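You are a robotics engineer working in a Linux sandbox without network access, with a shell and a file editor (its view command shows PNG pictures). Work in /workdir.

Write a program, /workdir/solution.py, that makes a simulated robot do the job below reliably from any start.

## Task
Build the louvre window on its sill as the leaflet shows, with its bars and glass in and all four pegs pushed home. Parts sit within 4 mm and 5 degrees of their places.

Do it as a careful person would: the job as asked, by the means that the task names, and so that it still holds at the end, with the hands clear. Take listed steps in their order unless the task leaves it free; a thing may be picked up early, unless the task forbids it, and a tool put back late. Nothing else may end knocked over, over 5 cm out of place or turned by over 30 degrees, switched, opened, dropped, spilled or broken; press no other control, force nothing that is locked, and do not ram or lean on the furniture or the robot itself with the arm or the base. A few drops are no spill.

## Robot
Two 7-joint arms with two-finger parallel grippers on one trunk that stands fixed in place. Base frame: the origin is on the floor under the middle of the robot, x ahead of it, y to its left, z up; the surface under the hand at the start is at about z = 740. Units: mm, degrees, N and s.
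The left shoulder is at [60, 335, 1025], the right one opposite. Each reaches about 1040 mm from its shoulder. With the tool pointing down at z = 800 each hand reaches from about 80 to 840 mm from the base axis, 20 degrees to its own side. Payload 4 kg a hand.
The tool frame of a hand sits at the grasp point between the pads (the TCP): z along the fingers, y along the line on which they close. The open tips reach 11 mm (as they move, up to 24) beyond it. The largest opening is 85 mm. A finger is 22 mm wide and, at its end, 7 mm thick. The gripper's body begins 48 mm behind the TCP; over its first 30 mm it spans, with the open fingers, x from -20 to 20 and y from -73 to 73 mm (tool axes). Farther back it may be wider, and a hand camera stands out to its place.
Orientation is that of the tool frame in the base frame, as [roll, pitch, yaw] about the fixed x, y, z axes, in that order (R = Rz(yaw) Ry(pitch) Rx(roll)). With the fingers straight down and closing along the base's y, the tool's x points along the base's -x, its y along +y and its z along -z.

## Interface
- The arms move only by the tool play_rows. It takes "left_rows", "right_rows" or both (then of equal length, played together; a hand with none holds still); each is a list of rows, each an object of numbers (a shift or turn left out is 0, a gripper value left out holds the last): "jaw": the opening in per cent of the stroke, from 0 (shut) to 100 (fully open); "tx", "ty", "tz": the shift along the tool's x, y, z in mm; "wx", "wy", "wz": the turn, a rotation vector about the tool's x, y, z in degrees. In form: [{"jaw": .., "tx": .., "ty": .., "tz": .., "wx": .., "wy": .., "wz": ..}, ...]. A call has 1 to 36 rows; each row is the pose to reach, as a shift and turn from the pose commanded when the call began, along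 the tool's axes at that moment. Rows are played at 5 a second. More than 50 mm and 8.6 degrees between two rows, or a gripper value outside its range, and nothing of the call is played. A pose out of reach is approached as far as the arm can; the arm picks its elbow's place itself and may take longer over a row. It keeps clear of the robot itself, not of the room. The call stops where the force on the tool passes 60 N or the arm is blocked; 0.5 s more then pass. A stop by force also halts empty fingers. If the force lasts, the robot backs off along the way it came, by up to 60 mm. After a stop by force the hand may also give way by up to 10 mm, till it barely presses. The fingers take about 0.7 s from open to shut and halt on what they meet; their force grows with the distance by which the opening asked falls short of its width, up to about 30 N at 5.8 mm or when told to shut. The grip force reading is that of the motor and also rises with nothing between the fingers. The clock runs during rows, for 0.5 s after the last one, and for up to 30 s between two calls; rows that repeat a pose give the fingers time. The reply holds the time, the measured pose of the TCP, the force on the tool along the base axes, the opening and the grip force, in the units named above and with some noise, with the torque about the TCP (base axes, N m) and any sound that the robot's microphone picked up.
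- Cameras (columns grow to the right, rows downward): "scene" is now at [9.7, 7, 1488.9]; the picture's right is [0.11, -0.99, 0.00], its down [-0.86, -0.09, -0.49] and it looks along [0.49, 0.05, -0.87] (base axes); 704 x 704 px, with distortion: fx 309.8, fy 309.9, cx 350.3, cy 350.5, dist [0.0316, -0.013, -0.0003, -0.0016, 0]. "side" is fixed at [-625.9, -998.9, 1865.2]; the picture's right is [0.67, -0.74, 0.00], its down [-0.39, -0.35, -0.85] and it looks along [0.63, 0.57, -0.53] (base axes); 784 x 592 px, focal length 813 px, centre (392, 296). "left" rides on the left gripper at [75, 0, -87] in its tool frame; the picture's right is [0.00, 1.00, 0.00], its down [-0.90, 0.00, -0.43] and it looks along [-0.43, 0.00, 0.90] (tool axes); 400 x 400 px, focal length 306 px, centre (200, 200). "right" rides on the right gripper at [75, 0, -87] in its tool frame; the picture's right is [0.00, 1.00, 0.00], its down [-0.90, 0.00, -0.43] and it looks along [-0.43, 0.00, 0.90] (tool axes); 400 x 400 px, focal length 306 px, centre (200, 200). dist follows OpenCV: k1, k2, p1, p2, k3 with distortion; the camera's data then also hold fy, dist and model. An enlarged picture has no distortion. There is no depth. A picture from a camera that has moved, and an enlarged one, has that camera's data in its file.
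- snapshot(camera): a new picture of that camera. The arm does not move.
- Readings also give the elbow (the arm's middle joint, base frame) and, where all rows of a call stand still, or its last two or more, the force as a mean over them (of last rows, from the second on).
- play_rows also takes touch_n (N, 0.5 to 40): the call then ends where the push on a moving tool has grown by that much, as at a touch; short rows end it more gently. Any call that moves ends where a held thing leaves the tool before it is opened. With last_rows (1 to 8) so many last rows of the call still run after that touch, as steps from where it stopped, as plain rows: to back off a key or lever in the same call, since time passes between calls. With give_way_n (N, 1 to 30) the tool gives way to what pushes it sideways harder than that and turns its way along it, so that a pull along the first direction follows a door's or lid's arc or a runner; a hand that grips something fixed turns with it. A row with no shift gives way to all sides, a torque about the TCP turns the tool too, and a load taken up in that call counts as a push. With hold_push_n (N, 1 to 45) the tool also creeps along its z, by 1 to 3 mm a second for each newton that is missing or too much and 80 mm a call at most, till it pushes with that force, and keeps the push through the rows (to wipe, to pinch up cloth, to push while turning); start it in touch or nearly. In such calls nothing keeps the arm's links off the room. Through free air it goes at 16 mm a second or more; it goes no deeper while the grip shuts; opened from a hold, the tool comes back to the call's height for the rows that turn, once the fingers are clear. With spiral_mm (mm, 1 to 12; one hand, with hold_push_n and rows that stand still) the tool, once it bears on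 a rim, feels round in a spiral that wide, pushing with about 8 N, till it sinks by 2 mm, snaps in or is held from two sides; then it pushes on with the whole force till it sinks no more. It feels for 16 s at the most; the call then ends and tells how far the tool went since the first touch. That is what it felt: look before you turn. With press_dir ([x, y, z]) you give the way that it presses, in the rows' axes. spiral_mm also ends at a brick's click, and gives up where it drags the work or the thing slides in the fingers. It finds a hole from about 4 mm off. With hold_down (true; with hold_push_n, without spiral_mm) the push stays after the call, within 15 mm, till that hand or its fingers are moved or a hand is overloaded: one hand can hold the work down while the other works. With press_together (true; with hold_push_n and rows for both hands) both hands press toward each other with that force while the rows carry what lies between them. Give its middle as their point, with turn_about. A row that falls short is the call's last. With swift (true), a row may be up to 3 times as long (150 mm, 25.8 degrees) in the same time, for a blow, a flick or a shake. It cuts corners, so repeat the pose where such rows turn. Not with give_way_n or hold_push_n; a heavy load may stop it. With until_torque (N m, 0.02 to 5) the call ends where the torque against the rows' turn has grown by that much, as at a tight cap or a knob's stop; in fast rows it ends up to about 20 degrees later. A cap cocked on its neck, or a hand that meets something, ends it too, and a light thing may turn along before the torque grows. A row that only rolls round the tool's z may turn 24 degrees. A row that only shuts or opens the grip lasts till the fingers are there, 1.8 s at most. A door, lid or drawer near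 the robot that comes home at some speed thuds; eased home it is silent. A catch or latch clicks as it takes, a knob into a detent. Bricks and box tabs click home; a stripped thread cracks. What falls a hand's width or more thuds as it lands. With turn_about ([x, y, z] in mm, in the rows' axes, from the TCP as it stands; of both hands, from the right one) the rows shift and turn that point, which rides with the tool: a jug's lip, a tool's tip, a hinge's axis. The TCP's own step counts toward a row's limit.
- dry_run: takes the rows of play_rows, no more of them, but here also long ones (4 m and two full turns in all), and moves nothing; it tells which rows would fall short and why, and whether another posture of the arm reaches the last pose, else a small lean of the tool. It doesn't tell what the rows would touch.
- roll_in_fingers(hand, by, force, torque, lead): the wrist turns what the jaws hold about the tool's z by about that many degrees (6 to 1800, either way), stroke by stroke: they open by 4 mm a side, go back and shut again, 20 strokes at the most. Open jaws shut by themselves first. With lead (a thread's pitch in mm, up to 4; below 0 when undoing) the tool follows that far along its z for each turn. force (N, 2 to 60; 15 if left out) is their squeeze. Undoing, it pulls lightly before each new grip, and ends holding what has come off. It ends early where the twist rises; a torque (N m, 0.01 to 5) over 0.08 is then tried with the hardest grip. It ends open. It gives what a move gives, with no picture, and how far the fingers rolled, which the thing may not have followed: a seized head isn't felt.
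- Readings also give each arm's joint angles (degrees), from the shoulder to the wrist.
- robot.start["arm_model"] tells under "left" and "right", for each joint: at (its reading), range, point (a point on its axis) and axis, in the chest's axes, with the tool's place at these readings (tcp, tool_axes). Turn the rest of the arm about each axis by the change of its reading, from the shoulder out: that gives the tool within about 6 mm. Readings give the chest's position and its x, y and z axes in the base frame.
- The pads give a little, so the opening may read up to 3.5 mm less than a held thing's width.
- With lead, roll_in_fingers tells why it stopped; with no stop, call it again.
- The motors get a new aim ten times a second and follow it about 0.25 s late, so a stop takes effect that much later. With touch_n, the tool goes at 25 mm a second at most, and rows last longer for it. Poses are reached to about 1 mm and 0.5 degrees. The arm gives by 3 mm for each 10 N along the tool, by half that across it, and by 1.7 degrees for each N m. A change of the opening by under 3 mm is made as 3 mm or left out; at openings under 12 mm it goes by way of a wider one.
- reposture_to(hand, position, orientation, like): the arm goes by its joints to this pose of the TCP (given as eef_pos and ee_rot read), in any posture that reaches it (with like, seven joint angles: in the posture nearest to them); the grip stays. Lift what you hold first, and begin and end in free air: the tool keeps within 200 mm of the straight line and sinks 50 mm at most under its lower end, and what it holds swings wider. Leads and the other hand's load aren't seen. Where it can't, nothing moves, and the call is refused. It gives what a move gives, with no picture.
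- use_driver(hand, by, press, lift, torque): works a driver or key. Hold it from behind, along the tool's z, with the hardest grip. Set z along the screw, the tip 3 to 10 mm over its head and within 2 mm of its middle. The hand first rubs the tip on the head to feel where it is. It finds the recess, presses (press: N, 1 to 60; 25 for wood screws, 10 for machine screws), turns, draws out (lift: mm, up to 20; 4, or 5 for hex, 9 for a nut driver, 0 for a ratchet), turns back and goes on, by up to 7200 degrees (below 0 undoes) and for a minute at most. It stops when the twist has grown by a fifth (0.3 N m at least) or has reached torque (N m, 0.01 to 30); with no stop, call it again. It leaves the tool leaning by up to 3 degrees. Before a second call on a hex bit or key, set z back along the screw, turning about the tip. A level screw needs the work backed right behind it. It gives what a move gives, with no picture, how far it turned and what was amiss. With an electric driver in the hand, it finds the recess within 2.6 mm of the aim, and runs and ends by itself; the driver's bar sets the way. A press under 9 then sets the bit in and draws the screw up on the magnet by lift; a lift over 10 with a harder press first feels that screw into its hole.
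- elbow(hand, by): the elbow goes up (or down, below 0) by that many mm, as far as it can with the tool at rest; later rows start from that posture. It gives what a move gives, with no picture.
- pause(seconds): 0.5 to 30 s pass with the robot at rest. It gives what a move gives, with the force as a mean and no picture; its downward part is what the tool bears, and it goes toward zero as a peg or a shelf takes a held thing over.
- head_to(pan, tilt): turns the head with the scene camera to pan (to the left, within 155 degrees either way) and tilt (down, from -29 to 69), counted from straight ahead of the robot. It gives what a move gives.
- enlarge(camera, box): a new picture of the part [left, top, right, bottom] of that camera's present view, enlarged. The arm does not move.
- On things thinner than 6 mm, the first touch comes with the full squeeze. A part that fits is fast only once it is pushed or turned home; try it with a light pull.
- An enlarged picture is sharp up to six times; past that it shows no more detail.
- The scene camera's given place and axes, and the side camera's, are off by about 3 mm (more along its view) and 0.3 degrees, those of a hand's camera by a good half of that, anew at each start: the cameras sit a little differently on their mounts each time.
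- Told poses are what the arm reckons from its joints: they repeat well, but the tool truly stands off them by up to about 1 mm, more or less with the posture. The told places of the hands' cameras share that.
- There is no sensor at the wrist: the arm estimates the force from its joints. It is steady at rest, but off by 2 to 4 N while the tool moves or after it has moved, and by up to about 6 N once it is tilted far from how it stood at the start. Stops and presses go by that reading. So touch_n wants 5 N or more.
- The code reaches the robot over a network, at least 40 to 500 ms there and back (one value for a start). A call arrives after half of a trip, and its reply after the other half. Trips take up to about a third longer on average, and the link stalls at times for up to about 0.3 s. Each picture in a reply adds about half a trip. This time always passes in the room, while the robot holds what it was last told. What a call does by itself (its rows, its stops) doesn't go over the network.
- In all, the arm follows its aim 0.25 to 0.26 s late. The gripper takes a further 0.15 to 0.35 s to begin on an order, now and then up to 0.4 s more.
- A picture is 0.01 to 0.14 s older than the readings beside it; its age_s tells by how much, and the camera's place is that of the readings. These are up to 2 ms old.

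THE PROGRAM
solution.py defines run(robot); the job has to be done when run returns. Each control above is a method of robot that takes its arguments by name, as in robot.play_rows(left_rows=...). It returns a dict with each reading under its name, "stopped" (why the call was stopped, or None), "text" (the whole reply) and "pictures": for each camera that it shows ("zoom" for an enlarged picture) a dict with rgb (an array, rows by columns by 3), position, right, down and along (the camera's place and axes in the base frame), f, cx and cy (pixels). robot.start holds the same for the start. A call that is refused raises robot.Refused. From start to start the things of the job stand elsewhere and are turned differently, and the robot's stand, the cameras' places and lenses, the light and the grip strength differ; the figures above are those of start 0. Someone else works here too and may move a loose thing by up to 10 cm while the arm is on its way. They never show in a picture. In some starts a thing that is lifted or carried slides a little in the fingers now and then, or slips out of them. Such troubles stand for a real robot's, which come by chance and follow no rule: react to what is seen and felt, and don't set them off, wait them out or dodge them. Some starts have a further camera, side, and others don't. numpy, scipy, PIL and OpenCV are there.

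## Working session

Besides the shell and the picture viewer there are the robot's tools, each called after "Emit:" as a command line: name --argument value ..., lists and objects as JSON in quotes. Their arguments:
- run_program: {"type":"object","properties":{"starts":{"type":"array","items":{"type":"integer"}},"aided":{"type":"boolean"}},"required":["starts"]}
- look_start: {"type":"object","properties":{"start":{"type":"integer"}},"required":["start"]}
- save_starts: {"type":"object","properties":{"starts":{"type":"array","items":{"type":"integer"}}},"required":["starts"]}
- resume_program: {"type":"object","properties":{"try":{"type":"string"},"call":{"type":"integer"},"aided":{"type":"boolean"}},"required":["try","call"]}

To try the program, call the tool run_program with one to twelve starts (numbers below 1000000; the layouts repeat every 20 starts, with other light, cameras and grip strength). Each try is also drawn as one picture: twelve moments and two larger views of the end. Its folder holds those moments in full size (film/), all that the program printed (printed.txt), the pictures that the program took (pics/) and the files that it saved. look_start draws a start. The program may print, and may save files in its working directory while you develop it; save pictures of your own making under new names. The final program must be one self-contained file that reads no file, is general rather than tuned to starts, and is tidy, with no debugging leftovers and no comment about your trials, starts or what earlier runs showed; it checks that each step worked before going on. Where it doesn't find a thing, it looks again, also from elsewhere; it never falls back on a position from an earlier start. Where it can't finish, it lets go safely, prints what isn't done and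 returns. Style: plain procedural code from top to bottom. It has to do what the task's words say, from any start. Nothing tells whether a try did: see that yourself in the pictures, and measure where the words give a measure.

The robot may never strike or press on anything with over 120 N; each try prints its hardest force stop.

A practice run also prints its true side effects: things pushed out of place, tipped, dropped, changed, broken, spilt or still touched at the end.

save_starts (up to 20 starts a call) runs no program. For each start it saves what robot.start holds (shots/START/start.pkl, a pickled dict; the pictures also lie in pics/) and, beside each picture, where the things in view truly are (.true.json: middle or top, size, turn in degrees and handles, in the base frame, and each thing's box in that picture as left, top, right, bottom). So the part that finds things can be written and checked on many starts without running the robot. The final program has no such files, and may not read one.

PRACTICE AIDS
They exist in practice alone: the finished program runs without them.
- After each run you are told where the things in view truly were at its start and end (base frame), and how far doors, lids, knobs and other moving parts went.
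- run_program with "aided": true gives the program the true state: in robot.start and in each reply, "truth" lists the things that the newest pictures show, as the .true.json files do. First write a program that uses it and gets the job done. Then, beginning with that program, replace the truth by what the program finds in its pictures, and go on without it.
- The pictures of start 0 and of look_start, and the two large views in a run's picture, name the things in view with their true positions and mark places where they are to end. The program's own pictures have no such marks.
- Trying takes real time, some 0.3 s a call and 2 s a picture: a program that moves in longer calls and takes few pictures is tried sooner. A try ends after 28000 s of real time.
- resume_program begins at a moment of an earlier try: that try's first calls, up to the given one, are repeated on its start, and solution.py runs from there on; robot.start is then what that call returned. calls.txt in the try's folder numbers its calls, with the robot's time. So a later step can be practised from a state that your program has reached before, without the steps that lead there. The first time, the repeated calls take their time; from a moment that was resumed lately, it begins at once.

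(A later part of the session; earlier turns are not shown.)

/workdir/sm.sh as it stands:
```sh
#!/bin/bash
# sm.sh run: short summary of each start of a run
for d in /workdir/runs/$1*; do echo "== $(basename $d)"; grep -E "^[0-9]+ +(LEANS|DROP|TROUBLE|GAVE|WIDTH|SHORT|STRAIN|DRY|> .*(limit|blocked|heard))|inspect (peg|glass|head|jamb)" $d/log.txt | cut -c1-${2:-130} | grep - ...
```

```bash
cd /workdir; ./sm.sh 079 150; grep -h "rolled\|eased" runs/079*/log.txt | cut -c1-150
```

```text
== 079_start117
40 STRAIN right [17.8]
41 STRAIN right [17.8]
157 inspect jamb 157 [-0.1 -0.2 -0.5 -0.0 0.3 0.1] [0.83 0.83] 0.84
176 inspect jamb 176 [-0.2 -0.1 -0.3 -0.0 0.2 0.1] [0.79 0.78] 0.81
215 inspect peg 215 [-38.4 0.5 0.3 -0.0 0.0 -0.2] [0.55 1.00] 1.00
216 inspect peg 216 [-38.5 0.4 0.3 -0.0 0.0 -0.2] [0.58 1.00] 1.00
257 inspect peg 257 [-0.6 0.3 -0.0 -0.0 -0.0 -0.4] [1.00] 1.00
295 inspect peg 295 [-34.4 1.6 0.0 -0.0 0.0 -1.9] [0.54 0.74 1.00] 0.99
296 inspect peg 296 [-34.4 1.3 0.0 -0.0 0.0 -1.7] [0.53 0.67 1.00] 0.99
334 inspect peg 334 [-0.3 0.5 -0.1 0.0 -0.0 -0.3] [1.00] 0.99
356 inspect glass blade 356 [-0.4 -0.7 0.0 0.0 -0.1 0.0] [1.00] 0.98
375 inspect glass blade 375 [-0.4 -0.7 -0.0 0.0 -0.2 -0.0] [1.00] 0.99
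395 inspect glass blade 395 [-0.1 -0.1 -0.0 -0.0 -0.1 -0.0] [1.00] 0.99
400 LEANS [5.3 0.9] [-0.3 0.3] [0.1 -0.1] [6.0 5.4] [5.9 -0.9]
445 LEANS [5.5 -3.8] [5.5 0.2] [5.5 0.8] [5.6 -0.4] [6.1 -1.0]
458 LEANS [5.7 -0.9] [5.7 0.2] [5.7 0.8] [6.1 -0.5] [6.0 -1.0]
488 inspect head rail 488 [0.5 -0.3 -0.6 -0.1 0.0 -0.0] [1.00] 0.99
527 inspect peg 527 [-39.6 0.9 0.3 0.0 0.0 -0.7] [0.65 1.00] 1.00
528 inspect peg 528 [-39.6 0.9 0.3 0.0 0.0 -0.8] [0.44 1.00] 1.00
568 inspect peg 568 [-1.2 0.4 -0.1 0.0 -0.0 -0.3] [1.00] 1.00
603 inspect peg 603 [-37.2 1.5 0.6 0.0 0.1 -1.4] [0.63 1.00] 1.00
604 inspect peg 604 [-37.2 1.5 0.6 0.0 0.1 -1.4] [0.67 1.00] 1.00
637 inspect peg 637 [-1.0 0.8 -0.2 0.0 -0.0 -0.7] [1.00] 1.00
638 inspect peg 638 [-0.6 0.3 -0.0 0.0 -0.0 -0.3] [0.95] 1.00
639 inspect peg 639 [-0.4 0.5 -0.1 0.0 -0.0 -0.2] [1.00] 0.99
640 inspect peg 640 [-1.2 0.5 -0.1 0.0 -0.0 -0.3] [1.00] 1.00
641 inspect peg 641 [-1.0 0.8 -0.3 0.0 -0.0 -0.7] [1.00] 1.00
== 079_start118
73 SHORT right [-1.5 -3.0 4.1 0.6 -0.3 0.4] [28.8, 41.3, -43.1, 62.7, 46.3, 72.9, 120.6] 0
83 TROUBLE the bar slipped out of the fingers
210 inspect jamb 210 [-0.4 -0.3 -0.3 -0.1 0.2 0.1] [0.86 0.86] 0.77
228 inspect jamb 228 [-0.4 0.2 -0.5 -0.1 0.1 -0.3] [0.89 0.76] 0.80
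286 inspect peg 286 [-39.0 0.8 0.2 -0.0 0.0 -0.4] [0.55 1.00] 1.00
287 inspect peg 287 [-39.0 0.8 0.2 -0.0 0.0 -0.4] [0.52 1.00] 1.00
331 inspect peg 331 [-0.6 0.1 -0.0 -0.0 -0.0 -0.2] [1.00] 1.00
373 inspect peg 373 [-37.5 0.4 -0.2 0.0 -0.0 -0.5] [0.70 0.94 0.97] 1.00
374 inspect peg 374 [-38.0 0.6 0.3 0.0 0.0 -0.6] [0.48 0.96] 1.00
415 inspect peg 415 [0.2 0.0 0.0 0.0 0.0 -0.1] [1.00] 0.99
436 inspect glass blade 436 [-0.3 -1.0 0.0 0.1 -0.1 -0.1] [1.00] 0.98
457 inspect glass blade 457 [-0.3 -0.9 -0.0 0.0 -0.1 -0.0] [1.00] 0.98
476 inspect glass blade 476 [-0.8 -0.3 -0.0 0.0 -0.3 -0.3] [1.00] 0.98
481 LEANS [-0.8 0.5] [-1.2 0.3] [6.0 -5.3] [4.9 -0.7] [4.9 -0.7]
539 LEANS [5.0 0.1] [4.8 0.3] [6.0 -0.1] [5.0 0.2] [5.0 0.4]
569 inspect head rail 569 [1.4 -0.3 -0.4 -0.1 -0.0 -0.0] [1.00] 0.99
606 inspect peg 606 [-39.6 0.3 0.3 0.0 0.0 0.2] [0.62 1.00] 1.00
607 inspect peg 607 [-39.6 0.2 0.3 0.0 0.0 0.2] [0.57 1.00] 1.00
647 inspect peg 647 [-0.9 0.2 -0.1 0.0 -0.0 -0.0] [1.00] 1.00
662 STRAIN left [18.0]
686 inspect peg 686 [-39.6 0.6 0.2 -0.0 0.0 -0.7] [0.82 1.00] 1.00
687 inspect peg 687 [-39.6 0.7 0.2 -0.0 0.0 -0.9] [0.53 1.00] 1.00
692 STRAIN left [17.8]
722 inspect peg 722 [-0.9 0.7 -0.2 0.0 -0.0 -0.5] [1.00] 1.00
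723 inspect peg 723 [-0.6 0.1 -0.0 -0.0 -0.0 -0.1] [1.00] 1.00
724 inspect peg 724 [0.3 0.0 0.0 0.0 0.0 -0.0] [1.00] 0.99
725 inspect peg 725 [-0.8 0.2 -0.1 0.0 -0.0 -0.0] [1.00] 1.00
726 inspect peg 726 [-0.9 0.8 -0.2 0.0 -0.0 -0.5] [1.00] 1.00
== 079_start128
154 inspect jamb 154 [-0.2 -0.7 -0.7 0.1 0.2 0.4] [0.87 0.88] 0.79
173 inspect jamb 173 [-0.3 0.3 -0.3 0.0 0.2 0.1] [0.86 0.85] 0.76
232 inspect peg 232 [-37.2 0.2 0.4 0.0 0.0 -0.2] [0.63 1.00] 1.00
233 inspect peg 233 [-37.2 0.2 0.4 0.0 0.0 -0.2] [0.56 1.00] 1.00
275 inspect peg 275 [-0.5 -0.1 -0.1 0.0 -0.0 0.2] [1.00] 1.00
313 inspect peg 313 [-42.8 0.5 -0.1 0.0 -0.0 -0.8] [0.56 0.99] 0.99
314 inspect peg 314 [-42.8 0.7 -0.1 0.0 -0.0 -1.1] [0.74 1.00] 0.99
352 inspect peg 352 [-0.4 -0.0 -0.0 0.0 -0.0 0.1] [1.00] 0.99
374 inspect glass blade 374 [-0.5 0.1 0.0 -0.0 -0.1 0.1] [1.00] 0.98
394 inspect glass blade 394 [-0.4 0.1 -0.0 0.0 -0.3 -0.0] [1.00] 0.98
415 inspect glass blade 415 [-0.8 -0.4 -0.0 0.0 -0.4 0.3] [1.00] 0.98
420 LEANS [-2.7 -0.4] [-1.3 -0.7] [-1.0 -0.2] [-5.8 -1.0] [-0.8 -0.5]
429 SHORT right [-5.6 -4.3 2.5 0.1 -0.4 -0.1] [30.0, 46.8, -48.2, 53.7, 50.2, 76.8, 128.7] 0
440 SHORT right [-4.9 -1.8 2.0 0.0 -0.0 0.0] [24.5, 43.3, -48.3, 60.3, 47.9, 74.1, 128.1] 0
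475 LEANS [3.8 1.0] [4.2 5.0] [4.3 1.6] [4.4 1.8] [4.5 1.1]
485 SHORT right [-5.3 -3.6 1.3 0.3 -0.4 0.5] [29.7, 47.4, -50.3, 53.2, 52.0, 77.9, 127.3] 0
496 SHORT right [-3.9 -3.2 1.3 0.1 -0.0 0.4] [23.5, 43.9, -50.4, 60.6, 49.8, 74.6, 126.6] 0
505 SHORT right [-4.3 -2.8 1.3 0.3 -0.5 0.5] [17.9, 40.8, -50.5, 66.4, 47.8, 71.9, 126.9] 0
531 LEANS [4.3 1.3] [4.5 0.5] [4.7 1.7] [4.9 0.7] [4.9 1.1]
540 STRAIN left [30.9 0.0]
561 inspect head rail 561 [0.4 0.1 -0.3 0.0 -0.1 0.1] [1.00] 0.98
597 inspect peg 597 [-39.9 0.8 0.3 -0.0 0.0 -0.2] [0.73 1.00] 1.00
598 inspect peg 598 [-39.8 0.8 0.3 -0.0 0.0 -0.2] [0.59 1.00] 1.00
641 inspect peg 641 [-0.9 0.5 -0.1 -0.0 0.0 -0.3] [1.00] 1.00
656 STRAIN left [18.1]
677 inspect peg 677 [-40.7 1.4 0.1 -0.0 0.0 -1.9] [0.70 1.00] 1.00
678 inspect peg 678 [-40.7 1.4 0.1 -0.0 0.0 -1.9] [0.63 1.00] 1.00
683 STRAIN left [17.7]
714 inspect peg 714 [-0.9 -0.1 -0.1 -0.0 -0.0 0.0] [1.00] 1.00
715 inspect peg 715 [-0.5 -0.1 -0.1 0.0 -0.0 0.1] [1.00] 1.00
716 inspect peg 716 [-0.4 -0.1 -0.0 0.0 -0.0 0.2] [1.00] 0.99
717 inspect peg 717 [-0.9 0.5 -0.1 -0.0 0.0 -0.3] [1.00] 1.00
718 inspect peg 718 [-0.9 -0.1 -0.1 -0.0 -0.0 0.0] [1.00] 1.00
== 079_start131
40 STRAIN right [16.4]
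41 STRAIN right [16.4]
54 SHORT right [-2.0 -2.6 6.8 -0.0 -0.0 -0.0] [31.6, 53.1, -49.2, 40.8, 54.4, 83.5, 126.6] 0
75 SHORT right [-4.7 -5.6 6.0 0.2 -0.5 0.5] [25.8, 47.4, -46.3, 52.0, 49.3, 78.5, 125.1] 0
166 inspect jamb 166 [-0.0 -0.1 -0.1 -0.1 0.0 -0.0] [0.90 0.90] 0.81
185 inspect jamb 185 [-0.3 0.1 -0.3 0.0 0.2 -0.6] [0.88 0.88] 0.78
225 inspect peg 225 [-32.7 1.0 0.2 0.0 0.0 -0.9] [0.70 0.75 0.97] 1.00
226 inspect peg 226 [-32.6 1.0 0.2 0.0 0.0 -1.0] [0.55 0.77 0.98] 1.00
267 inspect peg 267 [-0.5 0.3 0.0 0.0 -0.0 -0.2] [0.98] 1.00
304 inspect peg 304 [-40.2 1.6 0.1 0.0 0.0 -1.6] [0.63 0.96] 0.99
305 inspect peg 305 [-40.3 1.4 0.1 0.0 0.0 -1.3] [0.79 1.00] 1.00
345 inspect peg 345 [-0.4 -0.1 -0.0 0.0 -0.0 0.1] [1.00] 0.99
365 inspect glass blade 365 [-0.9 -1.5 0.0 0.0 -0.4 0.0] [0.97] 0.98
387 inspect glass blade 387 [-0.6 0.7 -0.0 -0.0 -0.2 -0.3] [0.98] 0.99
408 inspect glass blade 408 [-0.4 0.6 -0.0 -0.0 -0.2 0.1] [1.00] 0.99
413 LEANS [-0.4 0.3] [5.7 5.6] [0.4 0.5] [0.7 -0.2] [1.1 0.3]
464 LEANS [5.6 1.1] [5.8 -0.5] [5.9 0.5] [5.9 0.7] [5.4 -0.1]
492 inspect head rail 492 [0.3 -0.8 -0.7 -0.1 0.0 -0.0] [0.99] 0.99
528 inspect peg 528 [-36.5 -0.1 0.8 -0.0 0.1 0.6] [0.69 0.99] 1.00
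529 inspect peg 529 [-36.5 -0.0 0.8 -0.0 0.1 0.6] [0.52 0.99] 1.00
568 inspect peg 568 [-1.1 0.3 -0.1 -0.0 -0.0 -0.1] [1.00] 1.00
583 STRAIN left [13.4]
603 inspect peg 603 [-40.9 1.7 0.1 0.0 0.0 -1.4] [0.70 1.00] 1.00
604 inspect peg 604 [-40.9 1.7 0.1 0.0 0.0 -1.4] [0.63 1.00] 1.00
609 STRAIN left [13.3]
641 inspect peg 641 [-1.1 0.9 -0.2 -0.0 -0.0 -0.7] [1.00] 1.00
642 inspect peg 642 [-0.6 0.3 -0.0 0.0 -0.0 -0.3] [1.00] 1.00
643 inspect peg 643 [-0.5 -0.2 -0.0 0.0 -0.0 0.2] [1.00] 0.99
644 inspect peg 644 [-1.1 0.4 -0.1 -0.0 0.0 -0.2] [1.00] 1.00
645 inspect peg 645 [-1.2 0.9 -0.2 -0.0 -0.0 -0.8] [1.00] 1.00
209 eased 6.8 of 0.0 lag 11.9 push 13.3 [1.5 -0.1 0.2 8.0 2.7 -2.1] [1.5 0.0 -1.3 -0.5 0.6 -2.4] [21.8, 69.4, -61.0, 81.9, 81.4, 49.1, 78.1]
252 eased 46.3 of 44.5 lag 28.6 push 35.5 [0.8 0.7 0.1 45.4 3.2 1.4] [-0.5 -1.1 0.1 -2.0 2.0 0.9] [27.6, 62.1, -46.2, 83.2, 78.4, 39.3, 72.9]
289 eased 9.5 of 0.0 lag 7.1 push 8.9 [1.9 1.6 0.1 11.7 1.0 -2.0] [0.9 -1.2 0.4 0.6 -0.3 -0.9] [1.5, 56.2, -54.9, 106.0, 77.2, 52.2, 85.5]
329 eased 42.5 of 40.4 lag 20.8 push 34.0 [1.9 2.0 0.9 43.1 2.1 0.8] [-1.8 1.0 1.7 -1.3 1.5 1.1] [3.2, 54.0, -51.3, 108.0, 83.8, 49.1, 79.8]
521 eased 5.6 of 0.0 lag 12.6 push 14.7 [0.9 0.7 0.7 6.2 2.3 -1.9] [0.6 0.6 -2.0 0.9 -0.7 -1.2] [23.2, 50.4, -66.2, 64.7, 54.0, 68.2, 100.3]
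563 eased 46.3 of 45.6 lag 23.9 push 34.0 [0.8 1.2 2.6 46.0 3.3 1.5] [1.3 0.6 0.4 -2.6 -0.9 -1.4] [41.2, 43.9, -45.8, 91.1, 99.3, 66.9, 45.5]
597 eased 8.0 of 0.0 lag 5.3 push 9.7 [1.6 0.8 1.1 9.2 2.0 -1.2] [1.1 -3.2 -2.3 1.1 1.7 -0.4] [-17.2, 37.8, -76.9, 92.1, 44.8, 65.0, 116.4]
632 eased 43.3 of 43.2 lag 15.9 push 37.3 [2.0 1.9 2.9 44.2 1.6 0.6] [0.4 0.3 -0.8 -1.1 -0.3 -1.5] [-84.7, -27.0, -115.0, 123.9, 105.1, 7.8, 38.1]
280 eased 5.7 of 0.0 lag 13.0 push 13.4 [1.0 0.0 0.2 6.4 1.6 -2.6] [-0.3 -0.6 0.4 0.5 1.2 -2.1] [41.4, 53.5, -25.0, 87.6, 50.2, 26.0, 81.0]
326 eased 46.3 of 45.0 lag 28.2 push 33.3 [0.4 0.3 0.2 45.2 -0.9 0.8] [1.0 -1.8 -1.5 -2.6 -0.7 -1.2] [44.6, 52.4, -21.2, 89.3, 63.7, 25.4, 65.7]
366 eased 5.2 of 0.0 lag 9.1 push 16.4 [1.4 0.2 0.1 6.5 -0.1 -0.9] [-0.4 0.9 -0.4 -0.6 0.1 -1.7] [34.4, 38.0, -10.1, 116.3, 44.9, 22.1, 95.9]
410 eased 45.2 of 44.0 lag 21.6 push 35.4 [2.3 1.3 0.0 45.8 -1.8 -0.3] [-0.5 -0.5 -2.0 -3.0 -0.6 0.7] [17.1, 44.1, -36.1, 117.3, 80.4, 37.9, 65.3]
600 eased 6.1 of 0.0 lag 13.1 push 15.4 [1.0 0.2 0.7 7.0 2.3 -2.3] [-1.8 -2.9 -2.0 0.0 -0.4 -0.6] [29.2, 42.8, -54.5, 70.9, 46.1, 62.1, 93.4]
641 eased 45.7 of 45.6 lag 26.0 push 34.7 [0.9 0.3 2.1 45.3 -0.2 1.1] [-0.3 -3.4 -0.1 -2.8 -1.3 -0.9] [54.6, 40.3, -33.0, 90.2, 89.4, 67.2, 41.4]
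680 eased 6.3 of 0.0 lag 9.6 push 18.2 [1.4 2.0 1.4 7.6 0.6 -1.3] [1.3 -2.5 2.4 -1.7 0.2 -1.2] [-1.4, 25.0, -61.3, 96.5, 37.3, 66.8, 109.7]
717 eased 46.2 of 45.6 lag 14.3 push 35.0 [2.2 1.0 2.1 47.2 -0.8 0.9] [-1.1 2.0 0.4 -4.1 0.1 0.3] [-61.8, -38.7, -93.5, 126.6, -4.4, 7.3, 135.4]
225 eased 8.7 of 0.0 lag 11.3 push 13.3 [0.9 0.2 0.3 9.4 2.9 -2.7] [2.2 -0.1 -1.5 1.3 2.1 -0.5] [39.5, 50.3, -18.2, 93.2, 30.9, 16.7, 110.9]
270 eased 45.1 of 43.2 lag 24.8 push 34.4 [0.9 0.4 -0.2 44.0 8.2 1.2] [2.4 -0.2 -3.1 -2.6 -1.0 -0.5] [33.8, 52.6, -29.8, 94.1, 70.5, 22.9, 75.1]
307 eased 1.1 of 0.0 lag 8.0 push 14.8 [2.3 1.2 0.1 3.5 -0.2 -1.3] [-1.8 1.3 0.0 -0.1 0.1 -1.7] [5.2, 46.7, -40.1, 112.1, 69.0, 35.8, 96.1]
347 eased 49.6 of 48.8 lag 15.4 push 26.2 [0.2 0.7 0.5 48.1 6.7 0.1] [2.5 0.8 1.2 -1.9 -0.5 -2.4] [7.8, 45.2, -35.7, 113.5, 79.9, 31.7, 87.0]
591 eased 7.1 of 0.0 lag 9.9 push 13.2 [0.7 0.4 0.9 7.4 2.9 -2.1] [0.9 0.2 -1.4 -0.3 1.9 -1.0] [22.6, 39.9, -53.5, 75.4, 37.5, 56.9, 110.3]
635 eased 46.0 of 45.8 lag 27.8 push 41.9 [0.3 1.1 2.4 44.3 8.0 2.2] [-0.9 -0.2 1.1 -0.5 -0.6 -0.2] [58.1, 30.6, -16.4, 102.6, 92.4, 45.8, 39.2]
671 eased 7.0 of 0.0 lag 6.6 push 13.6 [2.5 1.4 0.8 9.5 2.3 -2.6] [2.8 -0.4 -2.8 0.3 -2.5 -1.8] [-8.4, 29.2, -61.2, 91.6, 37.2, 65.9, 129.2]
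709 eased 47.0 of 46.7 lag 14.4 push 36.4 [1.8 1.0 3.5 47.2 6.6 1.7] [2.6 -0.1 -2.7 -4.2 -1.0 1.2] [-81.5, -25.0, -106.0, 130.2, 6.8, -9.1, 144.4]
218 eased 9.9 of 0.0 lag 5.4 push 5.3 [1.4 -0.3 0.1 11.4 -0.1 -0.8] [1.6 -0.3 -0.4 -0.7 -0.9 -0.2] [50.1, 62.1, -14.9, 57.9, 31.9, 57.5, 101.5]
262 eased 40.7 of 38.6 lag 30.9 push 34.6 [1.1 -0.1 0.3 40.0 -2.9 -0.8] [1.7 -0.3 -0.9 -2.6 1.7 0.3] [34.0, 58.2, -33.1, 81.9, 69.3, 34.4, 68.9]
298 eased 4.5 of 0.0 lag 6.6 push 9.5 [2.3 0.9 0.1 6.9 -0.4 -2.2] [1.1 -1.0 -0.6 1.3 1.5 -1.9] [10.8, 47.7, -40.4, 109.0, 66.4, 42.0, 80.2]
340 eased 47.6 of 46.3 lag 20.8 push 34.4 [0.3 0.5 0.1 46.2 -4.6 -0.3] [1.6 0.2 -1.8 -3.3 -1.6 -0.7] [13.1, 46.9, -37.7, 111.2, 77.2, 41.3, 70.3]
522 eased 10.2 of 0.0 lag 8.9 push 11.0 [0.1 0.5 0.7 10.3 0.3 -1.3] [0.3 -0.6 -0.7 0.1 1.5 -1.8] [34.6, 51.7, -53.9, 48.9, 50.1, 81.0, 101.0]
563 eased 43.2 of 42.5 lag 27.2 push 33.2 [1.3 0.0 2.2 42.8 -2.9 0.9] [-0.4 1.2 -2.4 -1.8 0.4 -0.5] [45.5, 46.5, -42.2, 83.0, 94.0, 73.1, 46.5]
597 eased 8.5 of 0.0 lag 6.0 push 11.3 [1.0 1.3 0.6 9.2 0.1 -2.2] [0.9 -0.8 -0.6 0.0 0.0 -1.8] [-2.8, 30.4, -63.0, 91.8, 42.9, 70.4, 106.2]
635 eased 47.3 of 46.9 lag 19.8 push 41.1 [1.3 1.8 2.0 47.0 -2.7 1.2] [2.4 -0.6 -0.7 -2.1 -1.3 0.7] [-89.7, -22.3, -132.6, 121.7, 75.4, 27.4, 59.3]
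```

```bash
cd /workdir; grep -h "sight\|check" runs/079_start1[23]*/log.txt | cut -c1-170
```

```text
44 sight [43, 44] [-1.9 0.9 0.6 -0.1 -0.1 0.0] held [1.00] [1.00 1.00] anchors [1.00 1.00] ['[0.9 0.6 0.0]', '[0.1 0.1 -0.1]']
64 sight [63, 64] [-3.0 0.2 2.2 -0.0 0.4 0.1] held [1.00] [1.00 1.00] anchors [1.00 1.00] ['[0.9 0.3 0.2]', '[0.2 -0.0 -0.1]']
84 sight [83, 84] [-2.1 0.2 -0.3 0.0 0.2 0.0] held [1.00] [1.00 1.00] anchors [1.00 1.00] ['[0.3 0.4 -0.1]', '[0.1 0.1 -0.1]']
105 sight [104, 105] [-3.3 0.1 1.1 -0.0 0.5 0.0] held [1.00] [1.00 1.00] anchors [1.00 0.99] ['[0.5 0.5 0.1]', '[-0.1 -0.0 0.1]']
125 sight [124, 125] [-1.5 0.5 0.8 -0.0 -0.0 -0.0] held [1.00] [1.00 1.00] anchors [0.96 1.00] ['[0.5 0.4 0.1]', '[0.2 0.2 0.0]']
141 check 141 0.89 485 1.00
146 sight [145, 146] [-0.4 -0.1 3.6 0.2 -0.2 0.5] held [0.91] [0.97 0.88] anchors [0.99 1.00] ['[-0.5 -0.2 -0.2]', '[-0.1 0.0 0.1]']
161 check 161 0.89 423 0.99
165 sight [164, 165] [-0.3 -0.5 2.8 -0.0 -0.3 -0.2] held [0.91] [0.97 0.89] anchors [1.00 1.00] ['[0.5 -0.1 -0.1]', '[0.1 -0.1 -0.0]']
206 check 206 0.86 368 0.96
209 check 209 0.90 126 1.00
215 sight [214, 215] [-1.1 0.3 -0.6 -0.0 0.3 -0.0] held [1.00] [1.00 0.00] anchors [1.00 1.00] ['[0.2 -0.2 0.1]', '[-0.0 -0.1 -0.0]']
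237 check 237 0.81 334 0.94
240 check 240 0.91 60 0.98
289 check 289 0.77 333 0.98
292 check 292 0.73 258 0.97
298 sight [297, 298] [-0.2 0.7 -0.3 -0.1 -0.1 -0.2] held [1.00] [1.00 0.00] anchors [0.97 0.96] ['[-0.3 0.2 -0.8]', '[-0.0 0.1 0.0]']
318 check 318 0.79 322 0.96
321 check 321 0.84 260 0.98
360 check 360 0.69 299 0.97
364 sight [363, 364] [-1.9 -0.8 -0.1 -0.1 -0.5 -0.0] held [0.97] [1.00 0.96] anchors [0.85 0.91 0.00 0.61 0.17 0.80] ['[0.1 -0.3 -0.4]', '[-0.5 0.3 0.6]']
382 check 382 0.68 299 0.88
386 sight [385, 386] [-1.3 0.3 -0.1 0.0 -0.1 0.2] held [0.97] [1.00 0.96] anchors [0.79 0.80 0.20 0.68 0.12 0.58] ['[-0.0 -0.5 -0.4]', '[-0.1 0.1 0.1]']
402 check 402 0.63 299 0.86
406 sight [405, 406] [-1.3 -0.2 -1.2 -0.2 -0.4 0.0] held [1.00] [1.00 1.00] anchors [0.59 0.86 0.17 0.57 0.43 0.78] ['[-0.5 0.1 -0.1]', '[-0.7 0.3 0.7]']
542 check 542 0.68 300 0.85
546 sight [545, 546] [0.6 -0.7 -3.7 0.0 -0.5 0.2] held [0.96] [0.89 0.98] anchors [0.00 0.83 0.00 0.65 0.00 0.73] ['[0.0 0.0 0.0]', '[-0.9 0.1 0.9]']
573 check 573 0.73 300 0.86
576 check 576 0.69 224 0.86
582 sight [581, 582] [-0.8 0.4 -0.4 -0.1 0.0 -0.3] held [1.00] [1.00 0.00] anchors [0.93 0.40] ['[-0.0 0.3 0.1]', '[-0.3 -0.0 -0.3]']
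600 check 600 0.00 0 0.00
603 check 603 0.67 22 0.95
653 check 653 0.69 300 0.85
656 check 656 0.74 300 0.84
662 sight [661, 662] [-0.8 0.3 -0.6 0.0 -0.1 0.1] held [0.99] [0.99 0.00] anchors [1.00 0.97] ['[-0.1 0.1 -0.2]', '[-0.1 -0.0 -0.0]']
680 check 680 0.74 300 0.86
683 check 683 0.73 293 0.84
44 sight [43, 44] [1.8 1.3 -1.6 0.0 -0.5 -0.0] held [1.00] [1.00 1.00] anchors [1.00 1.00] ['[-0.6 0.6 0.1]', '[-0.3 0.0 0.3]']
66 sight [65, 66] [0.4 0.6 -0.2 0.2 -0.2 -0.1] held [1.00] [1.00 0.99] anchors [1.00 1.00] ['[-0.3 0.7 0.1]', '[-0.3 0.0 0.3]']
87 sight [86, 87] [-1.1 1.0 0.4 0.0 0.3 -0.0] held [1.00] [1.00 1.00] anchors [1.00 1.00] ['[-0.3 0.5 0.1]', '[-0.3 0.0 0.4]']
108 sight [107, 108] [-1.3 -0.1 3.8 -0.1 -0.3 0.0] held [1.00] [0.99 1.00] anchors [0.98 1.00] ['[-0.1 0.5 0.2]', '[-0.2 0.0 0.3]']
116 sight [115, 116] [-1.0 -0.1 1.0 0.1 0.6 -0.0] held [0.96] [0.96 0.96] anchors [0.97 1.00] ['[-0.2 0.8 0.1]', '[-0.3 0.0 0.3]']
138 sight [137, 138] [-2.7 -0.0 1.8 -0.2 0.7 0.1] held [1.00] [1.00 1.00] anchors [1.00 0.99] ['[-0.1 0.5 0.1]', '[-0.1 -0.0 0.3]']
154 check 154 0.97 489 0.99
158 sight [157, 158] [-1.5 0.5 3.9 -0.0 0.2 0.2] held [0.96] [0.96 0.97] anchors [1.00 1.00] ['[0.2 0.5 0.3]', '[-0.1 -0.0 0.3]']
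173 check 173 0.95 438 1.00
177 sight [176, 177] [-0.1 0.6 2.5 -0.3 -0.1 -0.6] held [0.92] [0.99 0.90] anchors [0.99 0.99] ['[-0.2 0.7 0.4]', '[-0.1 0.0 0.3]']
199 check 199 0.92 374 0.98
202 check 202 0.95 174 0.99
208 sight [207, 208] [-2.4 0.3 0.3 -0.1 1.6 -0.2] held [0.97] [0.97 0.00] anchors [1.00 1.00] ['[0.0 0.6 -0.0]', '[0.0 0.0 0.0]']
230 check 230 0.89 365 0.96
233 check 233 0.92 184 0.99
281 check 281 0.91 339 0.98
284 check 284 0.82 210 0.97
290 sight [289, 290] [-0.3 -0.1 -0.0 0.0 -0.4 0.2] held [0.97] [0.97 0.00] anchors [1.00 0.99] ['[0.1 0.5 0.1]', '[-0.1 0.0 0.0]']
309 check 309 0.90 321 0.97
312 check 312 0.84 212 0.96
353 check 353 0.82 305 0.98
357 sight [356, 357] [-1.9 -0.4 5.3 -0.5 -0.2 -0.2] held [0.99] [1.00 0.98] anchors [0.91 0.97 0.00 0.84 0.26 0.85] ['[-0.2 -0.0 0.4]', '[-0.1 0.1 0.0]']
373 check 373 0.72 305 0.89
377 sight [376, 377] [-1.6 -0.2 13.2 -0.2 0.2 -0.0] held [0.90] [1.00 0.86] anchors [0.88 0.89 0.00 0.86 0.18 0.62] ['[-0.0 0.1 0.3]', '[-0.4 0.1 0.3]']
380 sight [379, 380] [-0.4 -0.1 5.1 -0.2 0.2 0.0] held [0.99] [1.00 0.99] anchors [0.83 0.83 0.15 0.85 0.29 0.69] ['[-0.1 -0.2 0.3]', '[-0.5 0.2 0.5]']
395 check 395 0.70 305 0.80
399 sight [398, 399] [-1.8 -0.6 5.4 -0.5 -0.2 -0.2] held [1.00] [1.00 1.00] anchors [0.58 0.74 0.10 0.86 0.30 0.61] ['[-0.0 0.3 0.1]', '[-0.4 0.2 0.4]']
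475 check 475 0.77 304 0.83
479 sight [478, 479] [-2.4 -0.4 5.0 0.2 -0.1 -0.4] held [0.96] [0.87 0.98] anchors [0.00 0.72 0.00 0.80 0.00 0.55] ['[0.0 0.0 -0.0]', '[-0.5 0.3 0.6]']
504 check 504 0.76 304 0.83
507 check 507 0.73 304 0.78
513 sight [512, 513] [-1.3 1.1 0.1 -0.1 -0.3 -0.4] held [0.99] [0.99 0.00] anchors [0.80 1.00] ['[0.1 0.5 0.2]', '[0.2 -0.1 0.2]']
531 check 531 0.89 117 0.97
534 check 534 0.89 65 0.97
580 check 580 0.80 304 0.81
583 check 583 0.80 275 0.76
589 sight [588, 589] [-3.0 0.5 -0.5 -0.0 1.6 -0.0] held [0.97] [0.97 0.00] anchors [0.87 0.97] ['[0.2 0.6 0.3]', '[0.0 -0.0 0.1]']
606 check 606 0.70 200 0.82
609 check 609 0.71 206 0.78
```

```bash
cd /workdir; rm -rf bak9; cp -r dev bak9; grep -H " check " runs/07[5-9]*/log.txt | awk '$5>80 && $4<0.66' | sed 's/runs\///; s/\/log.txt//' | tr '\n' ';'
```

```text
078_start119:318 check 318 0.64 157 0.98;079_start128:402 check 402 0.63 299 0.86;
```

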